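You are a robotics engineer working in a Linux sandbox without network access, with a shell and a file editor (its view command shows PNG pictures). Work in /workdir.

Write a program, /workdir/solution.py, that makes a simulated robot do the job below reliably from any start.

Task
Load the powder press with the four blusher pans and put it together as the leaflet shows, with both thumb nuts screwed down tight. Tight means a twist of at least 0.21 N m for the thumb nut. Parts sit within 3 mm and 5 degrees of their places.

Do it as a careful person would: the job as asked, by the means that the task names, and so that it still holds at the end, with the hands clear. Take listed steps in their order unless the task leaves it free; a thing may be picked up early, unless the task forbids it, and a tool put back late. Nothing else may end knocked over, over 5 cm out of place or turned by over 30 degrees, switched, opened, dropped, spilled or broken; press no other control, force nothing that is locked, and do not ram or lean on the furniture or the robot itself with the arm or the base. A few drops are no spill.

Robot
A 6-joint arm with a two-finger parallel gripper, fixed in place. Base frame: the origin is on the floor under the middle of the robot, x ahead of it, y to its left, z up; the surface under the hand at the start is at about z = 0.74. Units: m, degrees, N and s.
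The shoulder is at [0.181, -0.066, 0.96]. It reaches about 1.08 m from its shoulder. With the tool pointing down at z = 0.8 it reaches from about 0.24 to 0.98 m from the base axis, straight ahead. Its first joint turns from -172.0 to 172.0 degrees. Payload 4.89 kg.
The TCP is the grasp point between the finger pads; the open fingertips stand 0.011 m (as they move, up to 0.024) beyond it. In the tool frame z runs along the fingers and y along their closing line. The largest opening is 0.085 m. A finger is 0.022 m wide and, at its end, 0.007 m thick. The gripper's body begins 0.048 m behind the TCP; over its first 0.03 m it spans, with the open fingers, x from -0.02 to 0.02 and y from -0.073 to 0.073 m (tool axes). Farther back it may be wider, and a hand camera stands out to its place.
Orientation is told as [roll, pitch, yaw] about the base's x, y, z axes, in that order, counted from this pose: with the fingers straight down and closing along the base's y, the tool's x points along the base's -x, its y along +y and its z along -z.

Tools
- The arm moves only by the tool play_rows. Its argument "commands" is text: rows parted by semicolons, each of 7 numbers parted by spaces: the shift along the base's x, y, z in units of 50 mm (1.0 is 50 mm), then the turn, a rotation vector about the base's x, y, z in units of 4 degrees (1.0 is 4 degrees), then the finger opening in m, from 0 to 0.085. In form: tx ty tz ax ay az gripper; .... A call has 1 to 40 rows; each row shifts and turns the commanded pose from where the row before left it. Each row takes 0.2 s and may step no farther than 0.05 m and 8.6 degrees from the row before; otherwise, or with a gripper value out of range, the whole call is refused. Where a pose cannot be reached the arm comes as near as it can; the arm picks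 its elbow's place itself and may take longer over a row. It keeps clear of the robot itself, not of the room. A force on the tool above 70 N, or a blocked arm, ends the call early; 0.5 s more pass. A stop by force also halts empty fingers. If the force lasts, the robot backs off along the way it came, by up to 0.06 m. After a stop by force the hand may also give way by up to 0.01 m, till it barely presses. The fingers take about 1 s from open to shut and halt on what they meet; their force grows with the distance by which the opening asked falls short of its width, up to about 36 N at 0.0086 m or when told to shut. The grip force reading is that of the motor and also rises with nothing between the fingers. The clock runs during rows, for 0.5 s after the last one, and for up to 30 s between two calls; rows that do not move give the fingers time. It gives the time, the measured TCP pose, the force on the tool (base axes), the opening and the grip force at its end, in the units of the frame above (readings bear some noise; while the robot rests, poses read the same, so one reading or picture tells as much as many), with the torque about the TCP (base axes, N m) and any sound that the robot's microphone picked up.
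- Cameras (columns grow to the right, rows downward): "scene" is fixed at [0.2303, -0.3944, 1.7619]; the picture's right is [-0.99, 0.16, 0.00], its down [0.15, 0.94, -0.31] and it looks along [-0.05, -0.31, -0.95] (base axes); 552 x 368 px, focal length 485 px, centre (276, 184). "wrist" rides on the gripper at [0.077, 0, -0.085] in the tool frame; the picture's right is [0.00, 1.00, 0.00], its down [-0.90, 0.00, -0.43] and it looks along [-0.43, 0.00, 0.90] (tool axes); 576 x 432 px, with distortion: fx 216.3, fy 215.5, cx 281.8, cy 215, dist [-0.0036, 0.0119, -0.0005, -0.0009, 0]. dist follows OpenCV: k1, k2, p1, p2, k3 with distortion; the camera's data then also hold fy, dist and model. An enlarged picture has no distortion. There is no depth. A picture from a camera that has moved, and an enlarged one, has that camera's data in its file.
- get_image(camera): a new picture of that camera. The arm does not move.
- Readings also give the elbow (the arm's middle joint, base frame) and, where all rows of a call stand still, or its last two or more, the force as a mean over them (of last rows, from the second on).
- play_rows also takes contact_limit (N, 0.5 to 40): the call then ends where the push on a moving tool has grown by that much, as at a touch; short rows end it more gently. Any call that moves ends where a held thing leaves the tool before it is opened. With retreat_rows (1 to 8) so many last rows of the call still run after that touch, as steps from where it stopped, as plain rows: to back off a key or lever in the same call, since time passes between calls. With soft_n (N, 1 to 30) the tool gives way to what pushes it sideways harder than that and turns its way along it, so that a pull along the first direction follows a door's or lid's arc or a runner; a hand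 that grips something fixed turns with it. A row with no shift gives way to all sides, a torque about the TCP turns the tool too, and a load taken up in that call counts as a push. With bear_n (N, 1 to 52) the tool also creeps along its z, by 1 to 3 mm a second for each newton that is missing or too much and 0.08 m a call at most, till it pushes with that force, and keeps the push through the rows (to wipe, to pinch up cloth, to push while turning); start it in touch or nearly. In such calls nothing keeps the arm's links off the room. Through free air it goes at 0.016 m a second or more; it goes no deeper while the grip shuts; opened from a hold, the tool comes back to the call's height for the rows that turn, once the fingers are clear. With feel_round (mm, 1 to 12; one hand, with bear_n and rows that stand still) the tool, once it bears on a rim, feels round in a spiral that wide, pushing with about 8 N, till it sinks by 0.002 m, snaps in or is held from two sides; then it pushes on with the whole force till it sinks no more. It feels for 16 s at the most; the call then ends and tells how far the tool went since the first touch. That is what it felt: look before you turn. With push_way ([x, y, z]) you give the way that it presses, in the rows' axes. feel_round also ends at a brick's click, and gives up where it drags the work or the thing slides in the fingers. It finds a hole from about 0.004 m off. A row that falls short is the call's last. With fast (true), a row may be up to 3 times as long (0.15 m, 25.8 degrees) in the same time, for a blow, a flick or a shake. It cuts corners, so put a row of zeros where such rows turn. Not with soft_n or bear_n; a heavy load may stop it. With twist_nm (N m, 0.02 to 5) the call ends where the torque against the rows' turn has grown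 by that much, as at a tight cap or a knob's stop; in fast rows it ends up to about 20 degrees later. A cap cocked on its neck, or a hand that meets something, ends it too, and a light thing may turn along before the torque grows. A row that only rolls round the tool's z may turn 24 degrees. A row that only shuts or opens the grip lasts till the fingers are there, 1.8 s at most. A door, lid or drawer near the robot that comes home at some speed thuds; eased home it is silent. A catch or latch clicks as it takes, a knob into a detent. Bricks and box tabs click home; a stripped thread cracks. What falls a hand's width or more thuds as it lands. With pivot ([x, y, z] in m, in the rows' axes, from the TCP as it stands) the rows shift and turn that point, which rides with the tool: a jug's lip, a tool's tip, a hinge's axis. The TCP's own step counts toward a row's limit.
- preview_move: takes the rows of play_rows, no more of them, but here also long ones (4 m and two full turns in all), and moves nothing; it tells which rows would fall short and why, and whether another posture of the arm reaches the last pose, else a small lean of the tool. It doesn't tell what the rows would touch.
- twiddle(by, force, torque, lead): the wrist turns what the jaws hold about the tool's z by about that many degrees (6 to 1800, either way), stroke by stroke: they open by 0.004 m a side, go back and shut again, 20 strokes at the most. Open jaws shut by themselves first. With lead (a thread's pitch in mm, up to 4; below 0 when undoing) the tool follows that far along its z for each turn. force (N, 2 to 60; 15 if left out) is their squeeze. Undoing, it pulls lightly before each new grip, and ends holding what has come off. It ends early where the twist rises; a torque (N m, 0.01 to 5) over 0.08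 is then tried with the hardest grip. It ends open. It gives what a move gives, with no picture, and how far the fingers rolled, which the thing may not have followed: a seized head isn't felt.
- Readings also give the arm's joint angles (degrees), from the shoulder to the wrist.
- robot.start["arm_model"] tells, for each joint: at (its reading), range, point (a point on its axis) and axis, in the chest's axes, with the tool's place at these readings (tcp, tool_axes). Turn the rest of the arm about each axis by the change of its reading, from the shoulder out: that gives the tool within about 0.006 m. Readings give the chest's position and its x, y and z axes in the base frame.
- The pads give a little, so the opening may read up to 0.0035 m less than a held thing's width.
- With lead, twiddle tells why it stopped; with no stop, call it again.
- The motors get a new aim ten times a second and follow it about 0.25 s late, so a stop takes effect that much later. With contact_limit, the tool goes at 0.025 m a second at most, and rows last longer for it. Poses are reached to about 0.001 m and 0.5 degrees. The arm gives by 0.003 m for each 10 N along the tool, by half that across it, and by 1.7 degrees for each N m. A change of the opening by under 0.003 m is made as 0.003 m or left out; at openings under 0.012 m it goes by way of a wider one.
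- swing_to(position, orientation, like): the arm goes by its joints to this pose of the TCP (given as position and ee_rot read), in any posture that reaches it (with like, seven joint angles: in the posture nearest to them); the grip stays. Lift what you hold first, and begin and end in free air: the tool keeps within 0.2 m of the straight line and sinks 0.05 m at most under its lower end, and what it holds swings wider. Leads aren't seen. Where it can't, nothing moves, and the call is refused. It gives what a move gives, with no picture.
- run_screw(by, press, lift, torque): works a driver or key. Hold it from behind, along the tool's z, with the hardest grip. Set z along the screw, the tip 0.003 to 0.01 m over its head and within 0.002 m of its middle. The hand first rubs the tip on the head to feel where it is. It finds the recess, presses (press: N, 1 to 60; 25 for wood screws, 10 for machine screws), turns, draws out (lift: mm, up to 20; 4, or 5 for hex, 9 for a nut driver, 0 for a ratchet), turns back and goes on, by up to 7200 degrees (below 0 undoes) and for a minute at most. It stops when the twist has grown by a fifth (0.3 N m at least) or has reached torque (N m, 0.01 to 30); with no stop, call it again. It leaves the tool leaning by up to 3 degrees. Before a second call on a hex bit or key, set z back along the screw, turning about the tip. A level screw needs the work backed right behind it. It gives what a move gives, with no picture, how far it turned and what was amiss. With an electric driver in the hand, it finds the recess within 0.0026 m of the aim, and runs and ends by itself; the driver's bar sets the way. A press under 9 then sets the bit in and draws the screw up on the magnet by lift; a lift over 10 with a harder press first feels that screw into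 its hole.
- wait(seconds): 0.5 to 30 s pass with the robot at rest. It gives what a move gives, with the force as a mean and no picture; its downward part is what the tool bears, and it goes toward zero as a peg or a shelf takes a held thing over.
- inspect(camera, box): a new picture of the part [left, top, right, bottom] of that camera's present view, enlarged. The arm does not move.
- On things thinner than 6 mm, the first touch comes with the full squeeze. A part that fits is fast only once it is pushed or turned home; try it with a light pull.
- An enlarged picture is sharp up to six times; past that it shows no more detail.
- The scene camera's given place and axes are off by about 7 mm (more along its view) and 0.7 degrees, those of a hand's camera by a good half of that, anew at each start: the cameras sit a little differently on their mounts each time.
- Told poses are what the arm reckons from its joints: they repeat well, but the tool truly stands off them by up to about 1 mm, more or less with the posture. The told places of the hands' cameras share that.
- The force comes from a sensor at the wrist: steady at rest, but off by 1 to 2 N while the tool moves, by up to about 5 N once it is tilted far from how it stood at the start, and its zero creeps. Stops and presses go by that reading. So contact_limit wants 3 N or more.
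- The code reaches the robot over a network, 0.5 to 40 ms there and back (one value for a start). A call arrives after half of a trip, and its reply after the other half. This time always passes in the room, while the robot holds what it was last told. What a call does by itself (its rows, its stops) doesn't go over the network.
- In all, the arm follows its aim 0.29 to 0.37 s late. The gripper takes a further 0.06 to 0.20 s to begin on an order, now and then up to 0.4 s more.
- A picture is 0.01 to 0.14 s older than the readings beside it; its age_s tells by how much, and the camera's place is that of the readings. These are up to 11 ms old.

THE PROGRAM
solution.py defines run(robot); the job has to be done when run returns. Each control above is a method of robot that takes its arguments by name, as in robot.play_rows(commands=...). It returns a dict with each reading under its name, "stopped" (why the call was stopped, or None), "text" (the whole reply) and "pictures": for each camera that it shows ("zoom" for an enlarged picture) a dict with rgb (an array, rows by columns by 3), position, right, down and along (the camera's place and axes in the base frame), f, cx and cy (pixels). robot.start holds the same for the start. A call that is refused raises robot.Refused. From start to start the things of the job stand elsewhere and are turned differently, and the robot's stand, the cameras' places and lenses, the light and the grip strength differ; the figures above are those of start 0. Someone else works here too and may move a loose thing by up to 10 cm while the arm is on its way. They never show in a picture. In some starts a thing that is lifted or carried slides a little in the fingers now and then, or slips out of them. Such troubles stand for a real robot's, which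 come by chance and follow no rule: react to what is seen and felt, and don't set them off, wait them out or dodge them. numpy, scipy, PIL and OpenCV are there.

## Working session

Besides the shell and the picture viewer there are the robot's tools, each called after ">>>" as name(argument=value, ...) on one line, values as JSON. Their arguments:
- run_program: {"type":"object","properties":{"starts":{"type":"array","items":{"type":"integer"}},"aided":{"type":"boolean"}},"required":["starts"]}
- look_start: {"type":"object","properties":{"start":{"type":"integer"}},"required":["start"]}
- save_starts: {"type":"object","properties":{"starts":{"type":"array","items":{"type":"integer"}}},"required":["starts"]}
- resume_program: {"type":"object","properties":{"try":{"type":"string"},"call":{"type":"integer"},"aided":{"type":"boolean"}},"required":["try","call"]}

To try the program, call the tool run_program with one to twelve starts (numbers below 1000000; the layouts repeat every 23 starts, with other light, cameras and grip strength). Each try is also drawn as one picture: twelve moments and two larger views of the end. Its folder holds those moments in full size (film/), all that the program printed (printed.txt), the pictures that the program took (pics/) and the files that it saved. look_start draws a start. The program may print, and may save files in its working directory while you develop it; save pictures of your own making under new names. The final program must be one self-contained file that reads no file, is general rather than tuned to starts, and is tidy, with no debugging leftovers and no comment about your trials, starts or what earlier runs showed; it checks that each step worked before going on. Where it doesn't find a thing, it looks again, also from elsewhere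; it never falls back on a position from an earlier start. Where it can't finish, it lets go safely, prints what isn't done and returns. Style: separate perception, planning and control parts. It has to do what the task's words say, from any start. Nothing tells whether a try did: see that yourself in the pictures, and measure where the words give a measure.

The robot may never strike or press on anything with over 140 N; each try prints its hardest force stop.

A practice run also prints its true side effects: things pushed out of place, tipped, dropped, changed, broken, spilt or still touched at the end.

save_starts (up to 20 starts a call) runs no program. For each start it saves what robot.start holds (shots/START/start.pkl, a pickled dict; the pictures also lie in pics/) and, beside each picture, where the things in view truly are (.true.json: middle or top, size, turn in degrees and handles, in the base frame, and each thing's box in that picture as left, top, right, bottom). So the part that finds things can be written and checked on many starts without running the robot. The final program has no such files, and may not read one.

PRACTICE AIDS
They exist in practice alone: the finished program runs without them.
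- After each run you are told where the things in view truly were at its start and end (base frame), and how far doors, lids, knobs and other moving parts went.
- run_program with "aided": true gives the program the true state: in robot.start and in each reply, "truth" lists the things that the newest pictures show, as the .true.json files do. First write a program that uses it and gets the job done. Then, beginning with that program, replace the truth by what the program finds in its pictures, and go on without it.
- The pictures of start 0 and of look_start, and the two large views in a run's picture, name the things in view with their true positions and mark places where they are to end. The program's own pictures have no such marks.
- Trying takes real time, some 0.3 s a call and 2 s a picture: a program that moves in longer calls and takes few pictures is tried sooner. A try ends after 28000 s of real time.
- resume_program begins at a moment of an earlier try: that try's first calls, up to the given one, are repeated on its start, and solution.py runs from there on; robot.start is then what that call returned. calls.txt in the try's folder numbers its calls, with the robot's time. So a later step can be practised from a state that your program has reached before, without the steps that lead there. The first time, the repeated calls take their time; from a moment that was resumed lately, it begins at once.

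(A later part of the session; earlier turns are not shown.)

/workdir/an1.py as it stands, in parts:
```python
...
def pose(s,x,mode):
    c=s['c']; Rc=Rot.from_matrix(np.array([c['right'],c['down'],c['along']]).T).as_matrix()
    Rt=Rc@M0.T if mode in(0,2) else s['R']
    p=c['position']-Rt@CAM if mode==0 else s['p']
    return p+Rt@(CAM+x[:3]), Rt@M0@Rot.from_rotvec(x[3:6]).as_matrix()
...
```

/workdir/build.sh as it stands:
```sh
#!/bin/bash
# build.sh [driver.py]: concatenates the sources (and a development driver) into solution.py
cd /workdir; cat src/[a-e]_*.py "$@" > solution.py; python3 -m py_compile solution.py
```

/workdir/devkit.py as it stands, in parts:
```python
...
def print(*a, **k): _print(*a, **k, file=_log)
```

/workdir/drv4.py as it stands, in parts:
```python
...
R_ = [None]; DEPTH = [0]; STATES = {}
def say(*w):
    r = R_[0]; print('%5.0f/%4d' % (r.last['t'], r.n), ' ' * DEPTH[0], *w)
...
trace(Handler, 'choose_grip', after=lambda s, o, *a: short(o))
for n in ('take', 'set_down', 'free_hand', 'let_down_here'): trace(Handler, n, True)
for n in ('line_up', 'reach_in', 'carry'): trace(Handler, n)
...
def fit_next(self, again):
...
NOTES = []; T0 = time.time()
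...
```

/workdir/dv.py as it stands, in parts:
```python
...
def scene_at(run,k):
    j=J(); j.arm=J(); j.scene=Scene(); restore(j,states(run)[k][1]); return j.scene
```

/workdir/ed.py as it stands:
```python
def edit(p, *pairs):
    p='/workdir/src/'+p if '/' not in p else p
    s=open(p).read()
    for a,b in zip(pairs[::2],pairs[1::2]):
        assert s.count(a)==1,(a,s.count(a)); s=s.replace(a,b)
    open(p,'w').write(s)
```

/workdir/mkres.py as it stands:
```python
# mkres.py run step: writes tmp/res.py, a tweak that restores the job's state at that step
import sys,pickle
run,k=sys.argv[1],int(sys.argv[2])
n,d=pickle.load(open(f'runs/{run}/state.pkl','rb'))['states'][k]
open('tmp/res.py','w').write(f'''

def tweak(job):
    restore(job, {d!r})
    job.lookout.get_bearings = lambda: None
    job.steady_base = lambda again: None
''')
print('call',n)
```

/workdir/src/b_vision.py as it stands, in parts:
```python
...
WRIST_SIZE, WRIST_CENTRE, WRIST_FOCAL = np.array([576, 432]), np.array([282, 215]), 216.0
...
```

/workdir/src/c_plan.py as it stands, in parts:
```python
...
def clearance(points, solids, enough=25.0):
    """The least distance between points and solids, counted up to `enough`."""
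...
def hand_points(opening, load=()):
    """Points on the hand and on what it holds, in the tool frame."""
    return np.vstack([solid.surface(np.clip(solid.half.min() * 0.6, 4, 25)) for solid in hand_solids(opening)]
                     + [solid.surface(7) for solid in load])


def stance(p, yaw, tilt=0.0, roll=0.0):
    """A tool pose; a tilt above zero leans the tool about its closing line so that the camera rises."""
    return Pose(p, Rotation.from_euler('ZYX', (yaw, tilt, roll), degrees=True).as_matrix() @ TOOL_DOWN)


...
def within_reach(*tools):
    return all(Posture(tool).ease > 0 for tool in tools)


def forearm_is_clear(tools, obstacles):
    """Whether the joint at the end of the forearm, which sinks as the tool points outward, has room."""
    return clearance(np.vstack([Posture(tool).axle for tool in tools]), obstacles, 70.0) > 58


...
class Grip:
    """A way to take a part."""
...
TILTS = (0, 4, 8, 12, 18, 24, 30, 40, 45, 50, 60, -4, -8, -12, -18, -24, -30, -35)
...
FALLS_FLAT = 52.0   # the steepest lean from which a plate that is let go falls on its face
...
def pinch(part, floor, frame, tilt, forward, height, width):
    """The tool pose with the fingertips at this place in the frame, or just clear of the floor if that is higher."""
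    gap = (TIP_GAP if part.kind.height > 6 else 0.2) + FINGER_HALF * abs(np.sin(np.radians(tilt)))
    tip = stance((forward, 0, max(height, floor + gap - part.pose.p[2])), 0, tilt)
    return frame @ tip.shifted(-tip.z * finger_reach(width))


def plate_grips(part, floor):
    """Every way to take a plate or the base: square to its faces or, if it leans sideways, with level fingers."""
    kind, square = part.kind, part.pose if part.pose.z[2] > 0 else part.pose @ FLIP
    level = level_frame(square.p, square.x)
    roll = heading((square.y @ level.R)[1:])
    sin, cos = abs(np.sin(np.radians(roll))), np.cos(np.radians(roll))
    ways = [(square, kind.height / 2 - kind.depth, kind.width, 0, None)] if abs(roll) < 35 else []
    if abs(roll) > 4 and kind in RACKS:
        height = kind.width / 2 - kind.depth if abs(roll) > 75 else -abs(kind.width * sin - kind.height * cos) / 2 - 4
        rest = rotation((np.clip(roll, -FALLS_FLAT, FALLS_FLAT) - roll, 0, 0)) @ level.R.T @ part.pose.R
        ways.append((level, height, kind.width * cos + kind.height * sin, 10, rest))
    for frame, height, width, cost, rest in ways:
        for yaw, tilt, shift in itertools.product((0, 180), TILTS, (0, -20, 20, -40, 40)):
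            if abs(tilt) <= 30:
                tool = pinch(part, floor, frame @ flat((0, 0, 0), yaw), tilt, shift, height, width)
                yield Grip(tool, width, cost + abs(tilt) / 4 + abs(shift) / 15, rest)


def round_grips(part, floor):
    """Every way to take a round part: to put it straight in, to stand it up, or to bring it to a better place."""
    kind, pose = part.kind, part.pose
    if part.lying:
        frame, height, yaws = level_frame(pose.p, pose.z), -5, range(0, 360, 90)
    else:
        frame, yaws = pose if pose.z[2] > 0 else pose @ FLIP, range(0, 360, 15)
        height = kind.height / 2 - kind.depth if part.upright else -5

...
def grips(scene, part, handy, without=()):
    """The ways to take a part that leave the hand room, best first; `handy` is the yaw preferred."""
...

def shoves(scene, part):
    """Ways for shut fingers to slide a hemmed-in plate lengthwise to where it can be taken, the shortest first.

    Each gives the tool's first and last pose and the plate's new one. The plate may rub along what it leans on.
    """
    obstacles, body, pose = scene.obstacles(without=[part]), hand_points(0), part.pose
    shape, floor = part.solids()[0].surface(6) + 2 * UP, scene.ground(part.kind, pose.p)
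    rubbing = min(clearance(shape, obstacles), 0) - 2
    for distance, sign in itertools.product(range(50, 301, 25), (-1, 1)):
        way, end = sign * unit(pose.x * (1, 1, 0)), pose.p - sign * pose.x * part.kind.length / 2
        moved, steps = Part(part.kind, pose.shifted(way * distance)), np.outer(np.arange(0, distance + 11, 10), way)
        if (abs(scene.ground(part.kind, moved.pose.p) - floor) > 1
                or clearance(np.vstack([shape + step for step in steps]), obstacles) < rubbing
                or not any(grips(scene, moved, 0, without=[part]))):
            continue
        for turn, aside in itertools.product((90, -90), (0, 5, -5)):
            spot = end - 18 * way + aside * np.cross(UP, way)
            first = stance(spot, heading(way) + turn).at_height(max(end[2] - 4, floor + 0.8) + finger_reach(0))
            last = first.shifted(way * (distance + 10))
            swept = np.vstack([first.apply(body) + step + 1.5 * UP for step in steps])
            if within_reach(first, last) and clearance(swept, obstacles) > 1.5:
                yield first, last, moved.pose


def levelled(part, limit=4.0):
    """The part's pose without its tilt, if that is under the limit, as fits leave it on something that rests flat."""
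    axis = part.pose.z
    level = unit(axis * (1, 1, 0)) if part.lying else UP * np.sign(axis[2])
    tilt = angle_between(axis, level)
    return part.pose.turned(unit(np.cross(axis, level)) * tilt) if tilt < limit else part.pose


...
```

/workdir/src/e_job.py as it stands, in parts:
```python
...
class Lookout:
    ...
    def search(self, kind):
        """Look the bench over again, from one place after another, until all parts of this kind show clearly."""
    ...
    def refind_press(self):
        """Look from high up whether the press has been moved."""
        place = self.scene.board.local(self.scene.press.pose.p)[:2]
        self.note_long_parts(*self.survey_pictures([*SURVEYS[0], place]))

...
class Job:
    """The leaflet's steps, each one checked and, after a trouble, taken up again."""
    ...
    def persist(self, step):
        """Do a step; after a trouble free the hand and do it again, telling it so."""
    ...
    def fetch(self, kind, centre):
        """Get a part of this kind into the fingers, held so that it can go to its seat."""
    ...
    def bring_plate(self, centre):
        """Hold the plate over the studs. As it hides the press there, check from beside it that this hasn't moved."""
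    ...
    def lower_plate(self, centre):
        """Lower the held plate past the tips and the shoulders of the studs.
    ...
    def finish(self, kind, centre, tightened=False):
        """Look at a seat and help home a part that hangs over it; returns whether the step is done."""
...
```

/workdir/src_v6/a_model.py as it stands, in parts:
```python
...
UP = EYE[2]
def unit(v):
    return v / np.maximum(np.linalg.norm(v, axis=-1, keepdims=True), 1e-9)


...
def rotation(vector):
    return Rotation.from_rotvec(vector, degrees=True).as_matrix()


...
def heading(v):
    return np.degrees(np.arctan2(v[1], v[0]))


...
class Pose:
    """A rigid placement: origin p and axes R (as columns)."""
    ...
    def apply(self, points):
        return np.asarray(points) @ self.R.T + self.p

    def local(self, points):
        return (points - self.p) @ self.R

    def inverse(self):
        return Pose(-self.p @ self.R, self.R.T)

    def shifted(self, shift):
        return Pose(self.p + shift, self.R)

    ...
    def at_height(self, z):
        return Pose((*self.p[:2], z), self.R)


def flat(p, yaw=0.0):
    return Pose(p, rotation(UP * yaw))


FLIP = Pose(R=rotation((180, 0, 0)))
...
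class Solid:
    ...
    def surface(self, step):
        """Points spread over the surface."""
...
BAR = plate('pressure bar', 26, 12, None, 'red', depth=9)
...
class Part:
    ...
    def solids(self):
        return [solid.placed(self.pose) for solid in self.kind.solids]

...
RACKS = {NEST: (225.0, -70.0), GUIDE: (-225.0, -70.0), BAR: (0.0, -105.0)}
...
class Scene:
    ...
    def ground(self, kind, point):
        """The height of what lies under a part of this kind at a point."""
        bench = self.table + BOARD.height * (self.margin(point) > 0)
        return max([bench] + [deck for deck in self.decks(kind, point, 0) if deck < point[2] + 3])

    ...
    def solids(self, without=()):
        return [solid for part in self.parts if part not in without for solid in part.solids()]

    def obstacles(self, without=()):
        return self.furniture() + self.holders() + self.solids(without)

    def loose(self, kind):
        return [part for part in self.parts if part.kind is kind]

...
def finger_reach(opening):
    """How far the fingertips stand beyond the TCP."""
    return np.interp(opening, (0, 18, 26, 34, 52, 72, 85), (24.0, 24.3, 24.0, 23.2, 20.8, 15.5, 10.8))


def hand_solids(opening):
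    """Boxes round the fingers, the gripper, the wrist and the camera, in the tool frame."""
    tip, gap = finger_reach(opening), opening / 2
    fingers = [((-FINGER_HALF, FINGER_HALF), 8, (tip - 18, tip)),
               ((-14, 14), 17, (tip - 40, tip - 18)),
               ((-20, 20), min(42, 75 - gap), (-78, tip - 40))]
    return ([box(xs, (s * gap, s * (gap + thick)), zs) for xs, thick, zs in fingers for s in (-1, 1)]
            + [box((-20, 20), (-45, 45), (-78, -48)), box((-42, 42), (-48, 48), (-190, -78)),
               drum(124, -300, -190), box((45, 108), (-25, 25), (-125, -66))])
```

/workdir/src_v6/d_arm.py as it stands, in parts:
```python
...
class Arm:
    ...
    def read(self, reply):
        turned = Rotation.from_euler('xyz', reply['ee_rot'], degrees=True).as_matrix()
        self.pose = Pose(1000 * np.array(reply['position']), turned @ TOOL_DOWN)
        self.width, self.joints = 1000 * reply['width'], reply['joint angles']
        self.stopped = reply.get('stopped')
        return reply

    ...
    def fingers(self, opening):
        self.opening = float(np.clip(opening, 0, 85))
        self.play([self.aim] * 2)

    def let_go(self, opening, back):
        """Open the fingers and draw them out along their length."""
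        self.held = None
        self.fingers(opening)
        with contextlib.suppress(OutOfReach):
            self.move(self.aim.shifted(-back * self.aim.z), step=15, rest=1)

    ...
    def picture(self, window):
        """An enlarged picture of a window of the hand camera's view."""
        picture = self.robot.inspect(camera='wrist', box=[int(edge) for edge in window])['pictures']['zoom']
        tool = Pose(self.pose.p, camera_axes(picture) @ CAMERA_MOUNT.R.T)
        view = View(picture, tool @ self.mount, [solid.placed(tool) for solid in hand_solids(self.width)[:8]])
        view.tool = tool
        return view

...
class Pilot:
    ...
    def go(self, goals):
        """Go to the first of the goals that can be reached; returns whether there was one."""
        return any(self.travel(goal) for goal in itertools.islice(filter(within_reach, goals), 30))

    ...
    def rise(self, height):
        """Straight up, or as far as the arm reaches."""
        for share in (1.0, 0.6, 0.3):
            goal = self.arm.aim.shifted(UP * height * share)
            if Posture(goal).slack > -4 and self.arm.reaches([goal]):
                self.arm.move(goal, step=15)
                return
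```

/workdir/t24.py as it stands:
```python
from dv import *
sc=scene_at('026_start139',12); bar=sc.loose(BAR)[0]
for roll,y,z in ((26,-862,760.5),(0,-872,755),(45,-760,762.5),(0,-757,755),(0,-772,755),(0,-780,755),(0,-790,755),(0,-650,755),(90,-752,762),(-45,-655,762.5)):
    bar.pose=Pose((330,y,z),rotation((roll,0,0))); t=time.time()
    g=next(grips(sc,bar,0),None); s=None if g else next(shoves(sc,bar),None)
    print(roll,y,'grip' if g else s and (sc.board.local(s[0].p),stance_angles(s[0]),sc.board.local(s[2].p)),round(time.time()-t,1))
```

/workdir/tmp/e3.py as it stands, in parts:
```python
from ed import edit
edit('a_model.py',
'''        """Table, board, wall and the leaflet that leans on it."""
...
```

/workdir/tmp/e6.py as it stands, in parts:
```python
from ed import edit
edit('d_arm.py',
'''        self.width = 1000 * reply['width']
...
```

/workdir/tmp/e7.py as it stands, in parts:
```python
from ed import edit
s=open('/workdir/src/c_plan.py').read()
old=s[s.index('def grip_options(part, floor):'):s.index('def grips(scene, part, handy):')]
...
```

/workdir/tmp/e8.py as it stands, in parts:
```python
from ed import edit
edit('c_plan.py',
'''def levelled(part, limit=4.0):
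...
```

View /workdir/tmp/a.png

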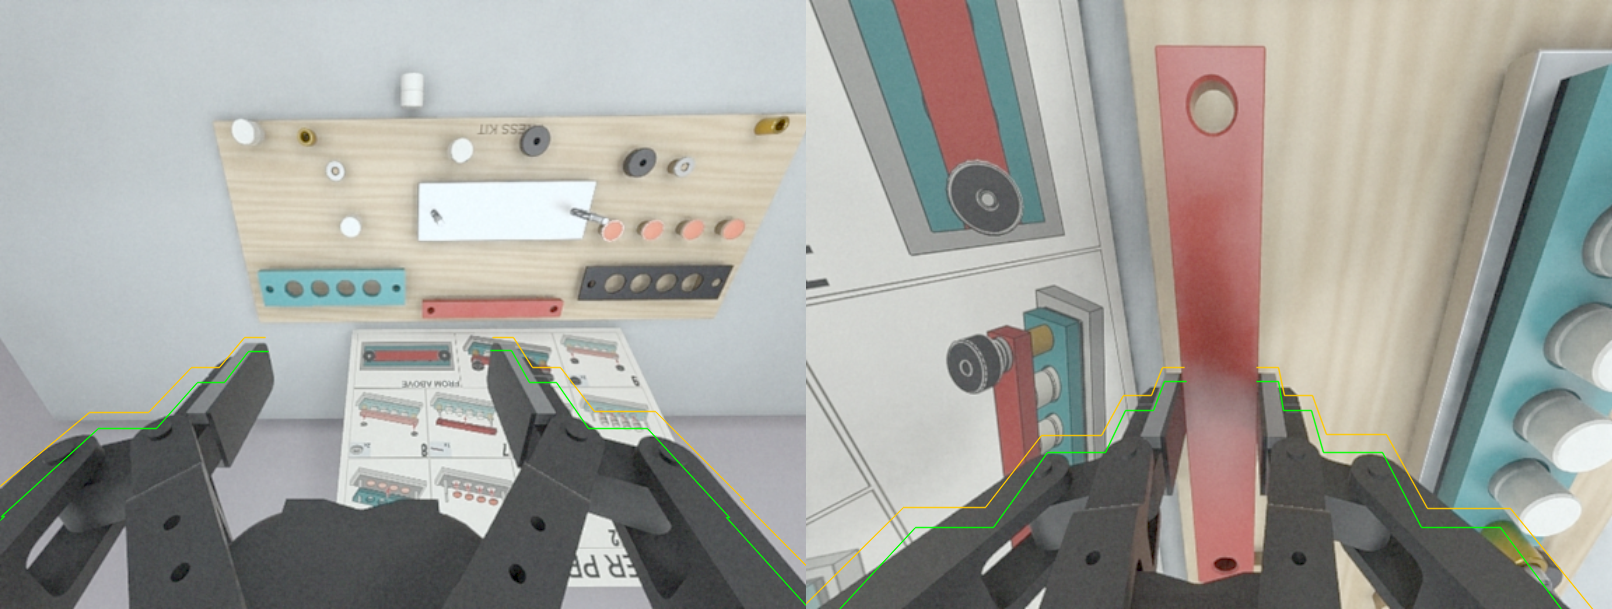

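```bash
cd /workdir; cat > tmp/e9.py <<'EOF'
from ed import edit
s=open('/workdir/src/c_plan.py').read()
edit('c_plan.py', s[s.index("    ways = [(square,"):s.index("def round_grips")],
'''    rest = rotation((np.clip(roll, -FALLS_FLAT, FALLS_FLAT) - roll, 0, 0)) @ level.R.T @ part.pose.R
    ways = [(square, kind.height / 2 - kind.depth, kind.width)] if abs(roll) < 35 else []
    if abs(roll) > 4 and kind in RACKS:
        height = kind.width / 2 - kind.depth if abs(roll) > 75 else -abs(kind.width * sin - kind.height * cos) / 2 - 4
        ways.append((level, height, kind.width * cos + kind.height * sin))
    shifts = (0, -20, 20, -40, 40) + (-70, 70) * (kind in RACKS)
    for (frame, height, width), yaw, tilt, shift in itertools.product(ways, (0, 180), TILTS, shifts):
        if abs(tilt) <= 30:
            tool = pinch(part, floor, frame @ flat((0, 0, 0), yaw), tilt, shift, height, width)
            grip = Grip(tool, width, abs(tilt) / 4 + abs(shift) / 15)
            yield grip if frame is square and abs(shift) < 50 else replace(grip, cost=grip.cost + 10, rest=rest)


''',
'''        for turn, aside in itertools.product((90, -90), (0, 5, -5)):
            spot = end - 18 * way + aside * np.cross(UP, way)
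            first = stance(spot, heading(way) + turn).at_height(max(end[2] - 4, floor + 0.8) + finger_reach(0))
''','''        for height, turn, aside in itertools.product((end[2] - 4, end[2] + headroom - 4), (90, -90), (0, 5, -5)):
            spot = end - 18 * way + aside * np.cross(UP, way)
            first = stance(spot, heading(way) + turn).at_height(max(height, floor + 0.8) + finger_reach(0))
''',
'''    rubbing = min(clearance(shape, obstacles), 0) - 2
''','''    rubbing, headroom = min(clearance(shape, obstacles), 0) - 2, abs(pose.R[2, 1:]) @ part.kind.solids[0].half[1:]
''')
edit('a_model.py',
'''               ((-14, 14), 17, (tip - 40, tip - 18)),
               ((-20, 20), min(42, 75 - gap), (-78, tip - 40))]
''','''               ((-14, 14), 17, (tip - 38, tip - 18)),
               ((-20, 20), 33, (tip - 60, tip - 38)),
               ((-20, 20), min(49, 75 - gap), (-78, tip - 60))]
''')
edit('d_arm.py','hand_solids(self.width)[:8]','hand_solids(self.width)[:-2]')
EOF
PYTHONPATH=. python3 tmp/e9.py; sed -i 's/\[:8\]\]/[:-2]]/' dv.py; awk 'length>120' src/*.py
sed -i 's/(0,-772,755),/(0,-765,755),(0,-769,755),(0,-772,755),/' t24.py; python3 t24.py; python3 t18.py
```

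```text
26 -862 None 6.4
0 -872 None 4.2
45 -760 (array([118.05, -22.59,  38.35]), array([-90.,   0.,   0.]), array([-49.95, -23.21,  18.35])) 1.5
0 -757 (array([118.04, -19.59,  30.85]), array([-90.,   0.,   0.]), array([-49.96, -20.21,  10.85])) 1.5
0 -765 (array([118.06, -27.59,  30.85]), array([-90.,   0.,   0.]), array([-49.93, -28.21,  10.85])) 1.5
0 -769 None 1.2
0 -772 grip 0.5
0 -780 grip 0.1
0 -790 grip 0.1
0 -650 (array([117.64,  87.41,  30.85]), array([-90.,   0.,   0.]), array([-50.35,  86.79,  10.85])) 1.6
90 -752 (array([118.04, -19.59,  37.85]), array([-90.,   0.,   0.]), array([-49.98, -15.21,  17.85])) 0.9
-45 -655 (array([117.66,  82.41,  38.35]), array([-90.,   0.,   0.]), array([-50.34,  81.79,  18.35])) 1.5
```

```bash
cd /workdir; cat > tmp/e10.py <<'EOF'
from ed import edit
edit('c_plan.py',
'''itertools.product(range(50, 301, 25), (-1, 1))''','''itertools.product(range(30, 311, 20), (-1, 1))''',
'''                or clearance(np.vstack([shape + step for step in steps]), obstacles) < rubbing
''','''                or clearance(np.vstack([shape + step for step in steps[:-1]]), obstacles) < rubbing
''')
EOF
PYTHONPATH=. python3 tmp/e10.py; python3 t24.py | cut -c1-150; cat > t26.py <<'EOF'
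from dv import *
sc=scene_at('026_start139',12); part=sc.loose(BAR)[0]; part.pose=Pose((330,-862,760.5),rotation((26,0,0)))
obs=sc.obstacles(without=[part]); shape=part.solids()[0].surface(6)+2*UP; print(clearance(shape,obs), sc.board.local(part.pose.p), sc.board.local(sc.leaflet.pose.p))
for d in (70,150,210,250,290,-70,-150,-210,-250,-290):
    moved=Part(BAR,part.pose.shifted((d,0,0))); print(d,round(clearance(shape+(d,0,0),obs),1),any(grips(sc,moved,0,without=[part])))
EOF
python3 t26.py
```

```text
26 -862 None 8.8
0 -872 None 5.6
45 -760 (array([118.05, -22.59,  38.35]), array([-90.,   0.,   0.]), array([-49.95, -23.21,  18.35])) 3.0
0 -757 (array([118.04, -19.59,  30.85]), array([-90.,   0.,   0.]), array([-49.96, -20.21,  10.85])) 3.1
0 -765 (array([118.06, -27.59,  30.85]), array([-90.,   0.,   0.]), array([-49.93, -28.21,  10.85])) 3.1
0 -769 (array([118.08, -31.59,  30.85]), array([-90.,   0.,   0.]), array([-49.92, -32.21,  10.85])) 3.1
0 -772 grip 0.4
0 -780 grip 0.1
0 -790 grip 0.1
0 -650 (array([117.64,  87.41,  30.85]), array([-90.,   0.,   0.]), array([-50.35,  86.79,  10.85])) 3.0
90 -752 (array([118.04, -19.59,  37.85]), array([-90.,   0.,   0.]), array([-49.98, -15.21,  17.85])) 2.4
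-45 -655 (array([117.66,  82.41,  38.35]), array([-90.,   0.,   0.]), array([-50.34,  81.79,  18.35])) 2.9
-0.40096299104095756 [   0.42 -125.02   16.35] [   3.48 -218.    130.  ]
70 -0.4 False
150 -0.4 False
210 2.8 False
250 2.8 False
290 2.8 False
-70 -0.4 False
-150 -0.4 True
-210 2.8 True
-250 2.8 True
-290 2.8 True
```

```bash
cd /workdir; cat > tmp/e11.py <<'EOF'
from ed import edit
s=open('/workdir/src/c_plan.py').read()
edit('c_plan.py', s[s.index("def shoves(scene, part):"):s.index("def levelled(")],
'''def shoves(scene, part):
    """Ways for shut fingers to slide a hemmed-in plate lengthwise to where it can be taken, the shortest first.

    Each gives the tool's first and last pose and the plate's new one. The plate may rub along what it leans on.
    """
    obstacles, body, pose = scene.obstacles(without=[part]), hand_points(0), part.pose
    shape, floor = part.solids()[0].surface(6) + 2 * UP, scene.ground(part.kind, pose.p)
    rubbing, top = min(clearance(shape, obstacles), 0) - 2, abs(pose.R[2, 1:]) @ part.kind.solids[0].half[1:]
    for distance, sign in itertools.product(range(30, 311, 20), (-1, 1)):
        way, end = sign * unit(pose.x * (1, 1, 0)), -sign * pose.x * part.kind.length / 2
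        moved, steps = Part(part.kind, pose.shifted(way * distance)), np.outer(np.arange(0, distance + 11, 10), way)
        if (abs(scene.ground(part.kind, moved.pose.p) - floor) > 1
                or clearance(np.vstack([shape + step for step in steps[:-1]]), obstacles) < rubbing
                or not any(grips(scene, moved, 0, without=[part]))):
            continue
        for tilt, height, turn, aside in itertools.product((0, -20, 20), (-4, top - 4), (90, -90), (0, 5, -5)):
            behind = flat(pose.p + end * (1, 1, 0) - 18 * way, heading(way) + turn)
            first = pinch(part, floor, behind, tilt, aside, end[2] + height, 0)
            last = first.shifted(steps[-1])
            if (within_reach(first, last, first.shifted(UP * 50)) and forearm_is_clear([first, last], obstacles)
                    and all(clearance(first.apply(body) + step + 1.5 * UP, obstacles) > 1.5 for step in steps)):
                yield first, last, moved.pose


''')
EOF
PYTHONPATH=. python3 tmp/e11.py; awk 'length>120' src/*.py; python3 t24.py | cut -c1-150
```

```text
26 -862 (array([ 118.39, -116.38,   46.  ]), array([-90., -20.,   0.]), array([-149.58, -125.57,   16.35])) 6.9
0 -872 (array([ 118.43, -126.38,   35.4 ]), array([-90., -20.,   0.]), array([-169.54, -135.64,   10.85])) 5.0
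45 -760 (array([118.05, -22.59,  38.35]), array([-90.,   0.,   0.]), array([-49.95, -23.21,  18.35])) 3.4
0 -757 (array([118.04, -19.59,  30.85]), array([-90.,   0.,   0.]), array([-49.96, -20.21,  10.85])) 3.5
0 -765 (array([118.06, -27.59,  30.85]), array([-90.,   0.,   0.]), array([-49.93, -28.21,  10.85])) 3.5
0 -769 (array([118.08, -31.59,  30.85]), array([-90.,   0.,   0.]), array([-49.92, -32.21,  10.85])) 3.5
0 -772 grip 0.5
0 -780 grip 0.1
0 -790 grip 0.1
0 -650 (array([117.64,  87.41,  30.85]), array([-90.,   0.,   0.]), array([-50.35,  86.79,  10.85])) 3.5
90 -752 (array([118.04, -19.59,  37.85]), array([-90.,   0.,   0.]), array([-49.98, -15.21,  17.85])) 2.9
-45 -655 (array([117.66,  82.41,  38.35]), array([-90.,   0.,   0.]), array([-50.34,  81.79,  18.35])) 3.5
```

```bash
cd /workdir; python3 mkres.py 026_start139 12; sed -i "s/for n in ('take', 'set_down', 'free_hand', 'let_down_here')/for n in ('take', 'shove', 'set_down', 'free_hand', 'let_down_here')/" drv4.py
cat > stress.py <<'EOF'


def stress(self):
    arm, sc = self.arm, self.scene
    kind, centre = sc.to_do[0]
    def recover(again):
        self.lookout.refind_press(); self.lookout.search(kind); self.fetch(kind, centre)
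    self.persist(lambda again: recover(1) if again else self.fetch(kind, centre))
    for x, y, h, yaw, roll in DROPS:
        R = sc.board.R @ rotation(UP * yaw) @ rotation((roll, 0, 0)); flip = FLIP if arm.held.pose.z[2] > 0 else Pose()
        try:
            ok = self.pilot.go(Pose(sc.spot(x, y, h), R) @ flat((0, 0, 0), t) @ flip @ arm.held.pose.inverse() for t in (0, 180))
            if not ok: say('@@ no way to drop', x, y); continue
            arm.fingers(arm.width + 12); arm.held = None
        except Trouble: pass
        self.pilot.rise(40); self.arm.picture((0, 0, *WRIST_SIZE))
        say('@@ DROP', x, y, h, yaw, roll, [(np.round(sc.board.local(1000 * np.array(t['centre']))), t['tilt'], t['yaw']) for t in R_[0].truth if t['name'] == kind.name])
        t0 = R_[0].last['t']
        self.persist(recover); NOTES.append('ok %d s' % (R_[0].last['t'] - t0))
    while sc.to_do[0][0] is kind:
        def rest(again):
            if again: return self.fit_next(True)
            self.bring_plate(centre); self.lower_plate(centre); arm.let_go(max(arm.opening, arm.width + 9), 70); self.finish(kind, centre, True)
        self.persist(rest)
Job.do = stress
EOF
cat > tmp/drops.py <<'EOF'
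DROPS = [(0, -85, 60, 0, 0), (0, -33, 110, 0, 0), (0, -20, 110, 0, 0), (0, -10, 110, 0, 0), (0, 0, 110, 0, 0), (0, 10, 110, 0, 0), (0, 55, 110, 0, 0),
         (20, 170, 40, 0, 65), (0, -124, 50, 0, 0), (30, 5, 110, 15, 0)]
EOF
./build.sh devkit.py drv4.py tmp/res.py stress.py tmp/drops.py
```

```text
call 592
```

>>> resume_program(try="026_start139", call=592, aided=true)

```text
start 139: the program ran to its end; ended at 1763 s after 866 calls; force stops 0; side effects: none; picture: runs/031_start139/film.png
truly, at the start (base frame, m): press base middle [0.33, -0.707, 0.789], turned -180.0 degrees; nest plate middle [0.555, -0.807, 0.761], turned -180.0 degrees; guide plate middle [0.105, -0.807, 0.765], turned -180.0 degrees; pressure bar middle [0.33, -0.842, 0.765], turned -180.0 degrees; blusher pan middle [0.63, -0.732, 0.764], turned -180.0 degrees; punch middle [0.213, -0.577, 0.752], turned -1.0 degrees; blusher pan middle [0.578, -0.732, 0.764], turned 180.0 degrees; punch middle [0.027, -0.616, 0.764], turned 57.0 degrees; blusher pan middle [0.526, -0.732, 0.764], turned -180.0 degrees; punch middle [0.269, -0.637, 0.764], turned -2.0 degrees; blusher pan middle [0.474, -0.732, 0.764], turned -180.0 degrees; punch middle [0.137, -0.721, 0.764], turned 163.0 degrees; stop sleeve middle [0.625, -0.615, 0.759], turned -103.0 degrees; thick washer middle [0.538, -0.657, 0.763], turned -180.0 degrees; stop sleeve middle [0.092, -0.621, 0.759], turned 5.0 degrees; thick washer middle [0.122, -0.657, 0.763], turned -180.0 degrees
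truly, at the end (base frame, m): press base middle [0.33, -0.707, 0.789], turned 180.0 degrees; nest plate middle [0.33, -0.707, 0.767], turned 180.0 degrees; guide plate middle [0.33, -0.707, 0.775], turned 180.0 degrees; pressure bar middle [0.33, -0.886, 0.754], turned 180.0 degrees; punch middle [0.312, -0.708, 0.785], turned 177.0 degrees; punch middle [0.384, -0.707, 0.785], turned 56.0 degrees; punch middle [0.276, -0.707, 0.785], turned 1.0 degrees; punch middle [0.348, -0.707, 0.785], turned 163.0 degrees; stop sleeve middle [0.418, -0.707, 0.791], turned -71.0 degrees; thick washer middle [0.538, -0.657, 0.763], turned 180.0 degrees; stop sleeve middle [0.243, -0.707, 0.791], turned 5.0 degrees; thick washer middle [0.122, -0.657, 0.763], turned -180.0 degrees; thumb nut middle [0.485, -0.652, 0.758], turned 180.0 degrees; thumb nut middle [0.356, -0.377, 0.749], turned 163.0 degrees; press kit board middle [0.33, -0.737, 0.752], turned 180.0 degrees; press leaflet middle [0.333, -0.986, 0.873], turned 180.0 degrees
left 5 calls 866 previews 144 wall 3493 ['ok 147 s', 'ok 125 s', 'ok 75 s', 'ok 75 s', 'ok 74 s', 'ok 74 s', 'ok 73 s']
```

```bash
cd /workdir; grep -v "washer\|nut \|press base\|travel ->" runs/031_start139/log.txt | cut -c1-185 | head -150
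```

```text
  613/   0  take <pressure bar [ 329.56 -841.96  764.79] tilt 1.4 yaw -0.3 s 0.68 err [-0.44  0.04 -0.21] -0.3> (0, 0, 50)
  613/   1   choose_grip -> Grip([ 329.54 -842.47  785.78] [-0.29 -0.06  1.39] rest False open 40 cost 0.0)
  615/   4   refind -> True <pressure bar [ 330.32 -841.86  764.78] tilt 1.3 yaw -0.2 s 0.70 err [ 0.32  0.14 -0.22] -0.2>
  615/   5   choose_grip -> Grip([ 330.45 -842.33  785.77] [-0.23  0.35  1.28] rest False open 40 cost 0.0)
  617/   8   refind -> True <pressure bar [ 330.2  -842.06  765.14] tilt 0.0 yaw -0.2 s 0.68 err [ 0.2  -0.06  0.14] -0.2>
  622/  11   creep -> touched False miss [-0.23 -0.07 -0.04] F [ 0.4 -0.1 -0.1]
  626/  15   check_hand -> in hand [ 0.4  -0.23 22.25] swing 1.2 w 25.9 <pressure bar [ 329.88 -842.52  788.65] tilt 0.4 yaw -0.4 s 0.87 err [-0.12 -0.52 -1.35] -0.4>
  628/  17  ##  play_rows stopped in row 2: the held thing left the tool; the commanded pose is now the measured one | t: 627.5 position: [0.3299, -0.8221, 0.8307] ee_rot: [1.2, -0.2, -
  628/  17  !! TROUBLE in travel Trouble('the part slipped out of the fingers')
  629/  20  @@ DROP 0 -85 60 0 0 [(array([  1., -66.,  18.]), 90, 174.0)]
  638/  48  search pressure bar
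  702/  84  search -> 
                <pressure bar [ 330.12 -805.71  760.39] tilt 88.3 yaw 172.0 s 0.37 err [-0.88 -2.71 -1.61] -2.0>
  702/  84  take <pressure bar [ 330.12 -805.71  760.39] tilt 88.3 yaw 172.0 s 0.37 err [-0.88 -2.71 -1.61] -2.0> (0, 0, 50)
  702/  85   choose_grip -> Grip([ 330.16 -805.72  788.6 ] [-8.    0.09 -0.  ] rest True open 27 cost 10.1)
  736/  88   refind -> True <pressure bar [ 335.82 -804.33  760.68] tilt 88.3 yaw 173.7 s 0.71 err [ 4.82 -1.33 -1.32] -0.3>
  736/  89   choose_grip -> Grip([ 335.7  -804.31  788.89] [-6.33 -0.26  0.  ] rest True open 27 cost 10.1)
  737/  92   refind -> True <pressure bar [ 329.51 -803.55  761.77] tilt 88.2 yaw 173.6 s 0.78 err [-1.49 -0.55 -0.23] -0.4>
  737/  93   choose_grip -> Grip([ 329.22 -803.51  789.99] [-6.38 -0.6   0.  ] rest True open 27 cost 10.1)
  739/  96   refind -> True <pressure bar [ 329.49 -803.54  762.46] tilt 88.2 yaw 173.6 s 0.77 err [-1.51 -0.54  0.46] -0.4>
  744/  99   creep -> touched False miss [-0.3  -0.19 -0.07] F [-0.3 -0.7  0. ]
  747/ 103   check_hand -> in hand [-1.03 -0.62 29.54] swing 88.1 w 12.1 <pressure bar [ 330.27 -803.91  785.87] tilt 88.2 yaw 173.7 s 0.80 err [-0.73 -0.91 -1.13] -0.3>
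  747/ 103  set_down M
  752/ 108   check_hand -> in hand [ 0.38 -0.7  31.93] swing 88.2 w 12.1 <pressure bar [ 358.75 -573.94  786.78] tilt 52.2 yaw 179.8 s 0.79 err [-2.25 -2.94 -2.22] -0.2>
  755/ 110   creep -> touched False miss [-0.12  0.37 -0.15] F [-0.5  0.1 -0.9]
  757/ 111   creep -> touched False miss [-0.22  0.17  2.25] F [-1.3  0.8  3.9]
  760/ 113  take <pressure bar [ 360.35 -572.01  745.65] tilt 0.0 yaw 179.7 s 1.00 err [-1.65 -7.01 -6.35] -0.3> (0, 0, 50)
  760/ 114   choose_grip -> Grip([ 360.35 -572.01  766.65] [-0.3  0.   0. ] rest False open 34 cost 0.0)
  766/ 119   refind -> True <pressure bar [ 362.16 -564.63  746.04] tilt 0.0 yaw 179.8 s 0.77 err [ 0.16  0.37 -5.96] -0.2>
  766/ 120   choose_grip -> Grip([ 362.16 -564.63  767.04] [-0.17 -0.    0.  ] rest False open 40 cost 0.0)
  767/ 123   refind -> True <pressure bar [ 362.27 -564.6   746.11] tilt 0.0 yaw 179.8 s 0.76 err [ 0.27  0.4  -5.89] -0.2>
  773/ 126   creep -> touched False miss [ 0.23 -0.   -0.21] F [-0.3 -0.6  0.2]
  776/ 130   check_hand -> in hand [ 0.32 -0.23 21.94] swing 0.4 w 25.9 <pressure bar [ 361.84 -564.62  769.57] tilt 0.5 yaw 179.7 s 0.83 err [-0.16  0.38 -1.43] -0.3>
  787/ 138  @@ DROP 0 -33 110 0 0 [(array([  0., -33.,  11.]), 180, -1.0)]
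  799/ 166  search pressure bar
  819/ 184  search -> 
                <pressure bar [ 330.04 -770.    754.5 ] tilt 0.7 yaw 178.4 s 0.65 err [ 0.04  0.   -0.5 ] -0.6>
  819/ 184  take <pressure bar [ 330.04 -770.    754.5 ] tilt 0.7 yaw 178.4 s 0.65 err [ 0.04  0.   -0.5 ] -0.6> (0, 0, 50)
  819/ 185   choose_grip -> Grip([ 369.94 -771.32  775.65] [-1.56 -0.21  0.65] rest False open 34 cost 2.7)
  852/ 188   refind -> True <pressure bar [ 330.41 -769.8   754.09] tilt 0.0 yaw 178.6 s 0.76 err [ 0.41  0.2  -0.91] -0.4>
  852/ 188   choose_grip -> None
  852/ 188   shove <pressure bar [ 330.41 -769.8   754.09] tilt 0.0 yaw 178.6 s 0.76 err [ 0.41  0.2  -0.91] -0.4>
  863/ 192    creep -> touched False miss [-0.84 -0.78  0.75] F [-0.3 -0.3  0.3]
  865/ 193    creep -> touched False miss [-0.63 -0.74  0.95] F [-1.4 -0.6  0. ]
  874/ 200   refind -> True <pressure bar [ 363.9  -770.63  754.1 ] tilt 0.0 yaw 179.1 s 0.74 err [-0.1  -0.63 -0.9 ] 0.1>
  874/ 201   choose_grip -> Grip([ 437.23 -771.77  775.75] [-0.89  8.   -0.  ] rest True open 34 cost 16.7)
  876/ 204   refind -> True <pressure bar [ 363.82 -770.69  754.01] tilt 0.0 yaw 179.1 s 0.78 err [-0.18 -0.69 -0.99] 0.1>
  881/ 207   creep -> touched True miss [ 0.34 -0.82  1.94] F [-0.3 -2.7 -1.6]
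  885/ 211   check_hand -> in hand [69.1  -0.08 34.59] swing 7.6 w 25.9 <pressure bar [ 364.75 -770.69  778.21] tilt 0.2 yaw 179.0 s 0.77 err [ 0.75 -0.69 -0.79] -0.0>
  885/ 211  set_down M
  890/ 216   check_hand -> in hand [69.19 -0.01 34.12] swing 7.3 w 25.9 <pressure bar [ 360.4  -571.84  781.83] tilt 0.4 yaw 179.9 s 0.76 err [ 0.4   0.16 -0.17] -0.1>
  893/ 218   creep -> touched False miss [0.21 0.1  0.55] F [-0.3 -0.4 -1.5]
  895/ 219   creep -> touched True miss [0.01 0.1  2.85] F [ 0.4 -0.5  0.8]
  898/ 221  take <pressure bar [ 360.38 -572.16  745.65] tilt 0.0 yaw 179.9 s 1.00 err [ 0.38 -0.16 -0.35] -0.1> (0, 0, 50)
  898/ 222   choose_grip -> Grip([ 360.38 -572.16  766.65] [-0.12  0.    0.  ] rest False open 34 cost 0.0)
  902/ 226   refind -> True <pressure bar [ 359.78 -571.79  746.09] tilt 0.0 yaw 179.9 s 0.74 err [-0.22  0.21  0.09] -0.1>
  902/ 227   choose_grip -> Grip([ 359.78 -571.79  767.09] [-0.05  0.   -0.  ] rest False open 34 cost 0.0)
  904/ 230   refind -> True <pressure bar [ 359.72 -571.89  746.44] tilt 0.0 yaw 180.0 s 0.75 err [-0.28  0.11  0.44] -0.0>
  909/ 233   creep -> touched False miss [ 0.08 -0.51 -0.14] F [-0.2 -0.8 -0.1]
  913/ 237   check_hand -> in hand [ 0.    1.66 33.58] swing 6.1 w 25.9 <pressure bar [ 359.29 -570.7   759.02] tilt 5.9 yaw -179.8 s 0.68 err [-0.71  1.3   3.02] 0.2>
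  914/ 239  ##  play_rows stopped in row 1: the held thing left the tool; the commanded pose is now the measured one | t: 913.5 position: [0.3597, -0.5724, 0.8025] ee_rot: [-0.1, 0.2, -
  914/ 239  !! TROUBLE in travel Trouble('the part slipped out of the fingers')
  915/ 242  @@ DROP 0 -20 110 0 0 [(array([ 29., 165.,  12.]), 176, 0.0)]
  924/ 270  search pressure bar
  946/ 288  search -> 
                <pressure bar [ 359.66 -572.42  746.02] tilt 5.5 yaw 0.7 s 0.64 err [-0.34 -0.42 -9.98] 0.7>
  946/ 288  take <pressure bar [ 359.66 -572.42  746.02] tilt 5.5 yaw 0.7 s 0.64 err [-0.34 -0.42 -9.98] 0.7> (0, 0, 50)
  946/ 289   choose_grip -> Grip([ 359.68 -574.42  766.93] [ 0.66 -0.    5.47] rest False open 34 cost 0.0)
  979/ 292   refind -> True <pressure bar [ 358.98 -571.97  746.12] tilt 5.3 yaw 0.8 s 0.75 err [-1.02  0.03 -9.88] 0.8>
  979/ 293   choose_grip -> Grip([ 359.07 -573.9   767.03] [0.77 0.17 5.27] rest False open 34 cost 0.0)
  983/ 296   refind -> True <pressure bar [ 359.24 -572.18  746.01] tilt 4.8 yaw 0.8 s 0.72 err [-0.76 -0.18 -9.99] 0.8>
  988/ 299   creep -> touched False miss [ 0.07  0.11 -0.32] F [-0.5 -0.3  0.4]
  990/ 303   check_hand -> in hand [ 0.44  0.04 21.97] swing 0.4 w 26.5 <pressure bar [ 358.89 -571.78  769.63] tilt 5.0 yaw 0.6 s 0.82 err [-0.11  0.22 -1.37] -0.4>
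  996/ 310  @@ DROP 0 -10 110 0 0 [(array([ -1., -42.,  11.]), 0, -3.0)]
 1006/ 338  search pressure bar
 1027/ 356  search -> 
                <pressure bar [ 328.61 -779.02  754.58] tilt 0.8 yaw 177.2 s 0.72 err [-0.39 -0.02 -0.42] 0.2>
 1027/ 356  take <pressure bar [ 328.61 -779.02  754.58] tilt 0.8 yaw 177.2 s 0.72 err [-0.39 -0.02 -0.42] 0.2> (0, 0, 50)
 1027/ 357   choose_grip -> Grip([ 328.53 -779.29  775.58] [-2.79 -0.17  0.74] rest False open 40 cost 0.0)
 1060/ 360   refind -> True <pressure bar [ 328.64 -778.5   755.31] tilt 0.0 yaw 177.4 s 0.68 err [-0.36  0.5   0.31] 0.4>
 1060/ 361   choose_grip -> Grip([ 328.64 -778.5   776.31] [-2.63 -0.    0.  ] rest False open 40 cost 0.0)
 1063/ 364   refind -> True <pressure bar [ 329.27 -778.65  755.37] tilt 0.0 yaw 177.3 s 0.70 err [0.27 0.35 0.37] 0.3>
 1068/ 367   creep -> touched False miss [-0.47 -0.35 -0.27] F [-0.3 -1.   0.3]
 1072/ 371   check_hand -> in hand [-0.02 -0.18 21.85] swing 0.2 w 25.9 <pressure bar [ 329.57 -778.87  779.45] tilt 0.3 yaw 177.1 s 0.84 err [-0.43  0.13 -0.55] 0.1>
 1083/ 379  @@ DROP 0 0 110 0 0 [(array([  0., -35.,  11.]), 180, -178.0)]
 1092/ 407  search pressure bar
 1113/ 425  search -> 
                <pressure bar [ 329.2  -772.67  755.09] tilt 0.6 yaw 2.1 s 0.68 err [-0.8  -0.67  0.09] 0.1>
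 1113/ 425  take <pressure bar [ 329.2  -772.67  755.09] tilt 0.6 yaw 2.1 s 0.68 err [-0.8  -0.67  0.09] 0.1> (0, 0, 50)
 1113/ 426   choose_grip -> Grip([ 329.13 -772.87  776.09] [ 2.05 -0.21  0.55] rest False open 34 cost 0.0)
 1146/ 429   refind -> True <pressure bar [ 329.63 -772.6   754.32] tilt 0.0 yaw 2.2 s 0.74 err [-0.37 -0.6  -0.68] 0.2>
 1146/ 430   choose_grip -> Grip([ 329.63 -772.6   775.32] [ 2.21 -0.    0.  ] rest False open 34 cost 0.0)
 1148/ 433   refind -> True <pressure bar [ 329.56 -772.52  754.69] tilt 0.0 yaw 2.1 s 0.74 err [-0.44 -0.52 -0.31] 0.1>
 1154/ 436   creep -> touched False miss [ 0.24 -1.28  1.81] F [-0.6 -3.1  4.4]
 1157/ 440   check_hand -> in hand [ 0.37 -0.17 20.86] swing 0.1 w 25.9 <pressure bar [ 329.23 -772.79  779.24] tilt 0.3 yaw 2.1 s 0.85 err [ 0.23  0.21 -0.76] 0.1>
 1162/ 447  @@ DROP 0 10 110 0 0 [(array([  7., -54.,  11.]), 180, -164.0)]
 1171/ 475  search pressure bar
 1191/ 493  search -> 
                <pressure bar [ 336.4  -791.3   755.76] tilt 0.3 yaw 15.9 s 0.74 err [-0.6  -0.3   0.76] -0.1>
 1191/ 493  take <pressure bar [ 336.4  -791.3   755.76] tilt 0.3 yaw 15.9 s 0.74 err [-0.6  -0.3   0.76] -0.1> (0, 0, 50)
 1191/ 494   choose_grip -> Grip([ 336.37 -791.41  776.76] [15.89 -0.17  0.26] rest False open 40 cost 0.1)
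 1226/ 497   refind -> True <pressure bar [ 336.54 -791.29  755.89] tilt 0.0 yaw 15.8 s 0.75 err [-0.46 -0.29  0.89] -0.2>
 1226/ 498   choose_grip -> Grip([ 336.54 -791.29  776.89] [15.79 -0.   -0.  ] rest False open 40 cost 0.1)
 1228/ 501   refind -> True <pressure bar [ 337.06 -791.18  755.47] tilt 0.0 yaw 15.8 s 0.75 err [ 0.06 -0.18  0.47] -0.2>
 1233/ 504   creep -> touched False miss [0.34 0.28 0.13] F [-0.5 -0.4  1.2]
 1236/ 508   check_hand -> in hand [ 0.68 -0.28 23.37] swing 0.4 w 25.9 <pressure bar [ 336.7  -791.41  777.93] tilt 0.4 yaw 15.4 s 0.83 err [-0.3  -0.41 -2.07] -0.6>
 1243/ 516  @@ DROP 0 55 110 0 0 [(array([ -1., 115.,  11.]), 0, -175.0)]
 1252/ 544  search pressure bar
 1272/ 562  search -> 
                <pressure bar [ 329.23 -621.86  754.68] tilt 2.0 yaw 4.3 s 0.67 err [ 0.23  0.14 -0.32] -0.7>
 1272/ 562  take <pressure bar [ 329.23 -621.86  754.68] tilt 2.0 yaw 4.3 s 0.67 err [ 0.23  0.14 -0.32] -0.7> (0, 0, 50)
 1272/ 563   choose_grip -> Grip([ 329.3  -622.59  775.66] [4.32 0.04 2.02] rest False open 40 cost 0.0)
 1306/ 566   refind -> True <pressure bar [ 328.52 -621.51  755.04] tilt 1.9 yaw 4.5 s 0.73 err [-0.48  0.49  0.04] -0.5>
 1306/ 567   choose_grip -> Grip([ 328.56 -622.21  776.02] [ 4.45 -0.02  1.9 ] rest False open 40 cost 0.0)
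 1308/ 570   refind -> True <pressure bar [ 328.9  -621.67  755.36] tilt 1.5 yaw 4.4 s 0.71 err [-0.1   0.33  0.36] -0.6>
 1313/ 573   creep -> touched False miss [-0.65 -0.64  0.66] F [ 0.  -0.4  1.3]
 1316/ 577   check_hand -> in hand [-0.6  -0.17 22.64] swing 0.6 w 25.9 <pressure bar [ 328.82 -622.38  778.86] tilt 1.6 yaw 4.2 s 0.84 err [-0.18 -0.38 -1.14] 0.2>
 1316/ 577  go -> NO GOAL
 1316/ 577  @@ no way to drop 20 170
 1327/ 587  @@ DROP 0 -124 50 0 0 [(array([   1., -149.,   10.]), 128, 180.0)]
 1336/ 615  search pressure bar
 1441/ 678   !! TROUBLE in search NotFound('no pressure bar was found')
 1441/ 678  free_hand
 1481/ 707  search pressure bar
 1587/ 770   !! TROUBLE in search NotFound('no pressure bar was found')
 1587/ 770  free_hand
 1624/ 799  search pressure bar
 1729/ 862   !! TROUBLE in search NotFound('no pressure bar was found')
 1729/ 862  leave
 1729/ 862   free_hand
 1760/ 864   let_down_here
wall 3492.983514070511 1763.4
```

```bash
cd /workdir; ls; cat build.sh; wc -l src/*.py solution.py; ls runs | tail -20
```

```text
__pycache__
an1.py
an2.py
an3.py
an4.py
an5.py
build.sh
dev0.py
devkit.py
drv1.py
drv2.py
drv3.py
drv4.py
drv5.py
dv.py
ed.py
exp.py
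faults.py
lib0.py
mkres.py
mont.py
pics
pk.py
runs
shots
show.py
solution.py
src
src_v1
src_v2
src_v3
src_v4
src_v5
src_v6
st1.py
start0
stress.py
t1.py
t10.py
t11.py
t12.py
t13.py
t14.py
t15.py
t16.py
t17.py
t18.py
t19.py
t2.py
t20.py
t21.py
t22.py
t23.py
t24.py
t25.py
t26.py
t3.py
t4.py
t5.py
t6.py
t7.py
t8.py
t9.py
tmp
x0.npy
#!/bin/bash
# build.sh [driver.py]: concatenates the sources (and a development driver) into solution.py
cd /workdir; cat src/[a-e]_*.py "$@" > solution.py; python3 -m py_compile solution.py
   387 src/a_model.py
   422 src/b_vision.py
   332 src/c_plan.py
   185 src/d_arm.py
   632 src/e_job.py
  2133 solution.py
  4091 total
024_start126
024_start138
024_start140
024_start141
024_start145
025_start121
026_start139
026_start142
026_start143
026_start144
026_start146
026_start147
026_start148
026_start149
030_start143
030_start163
030_start188
030_start211
030_start256
031_start139
```

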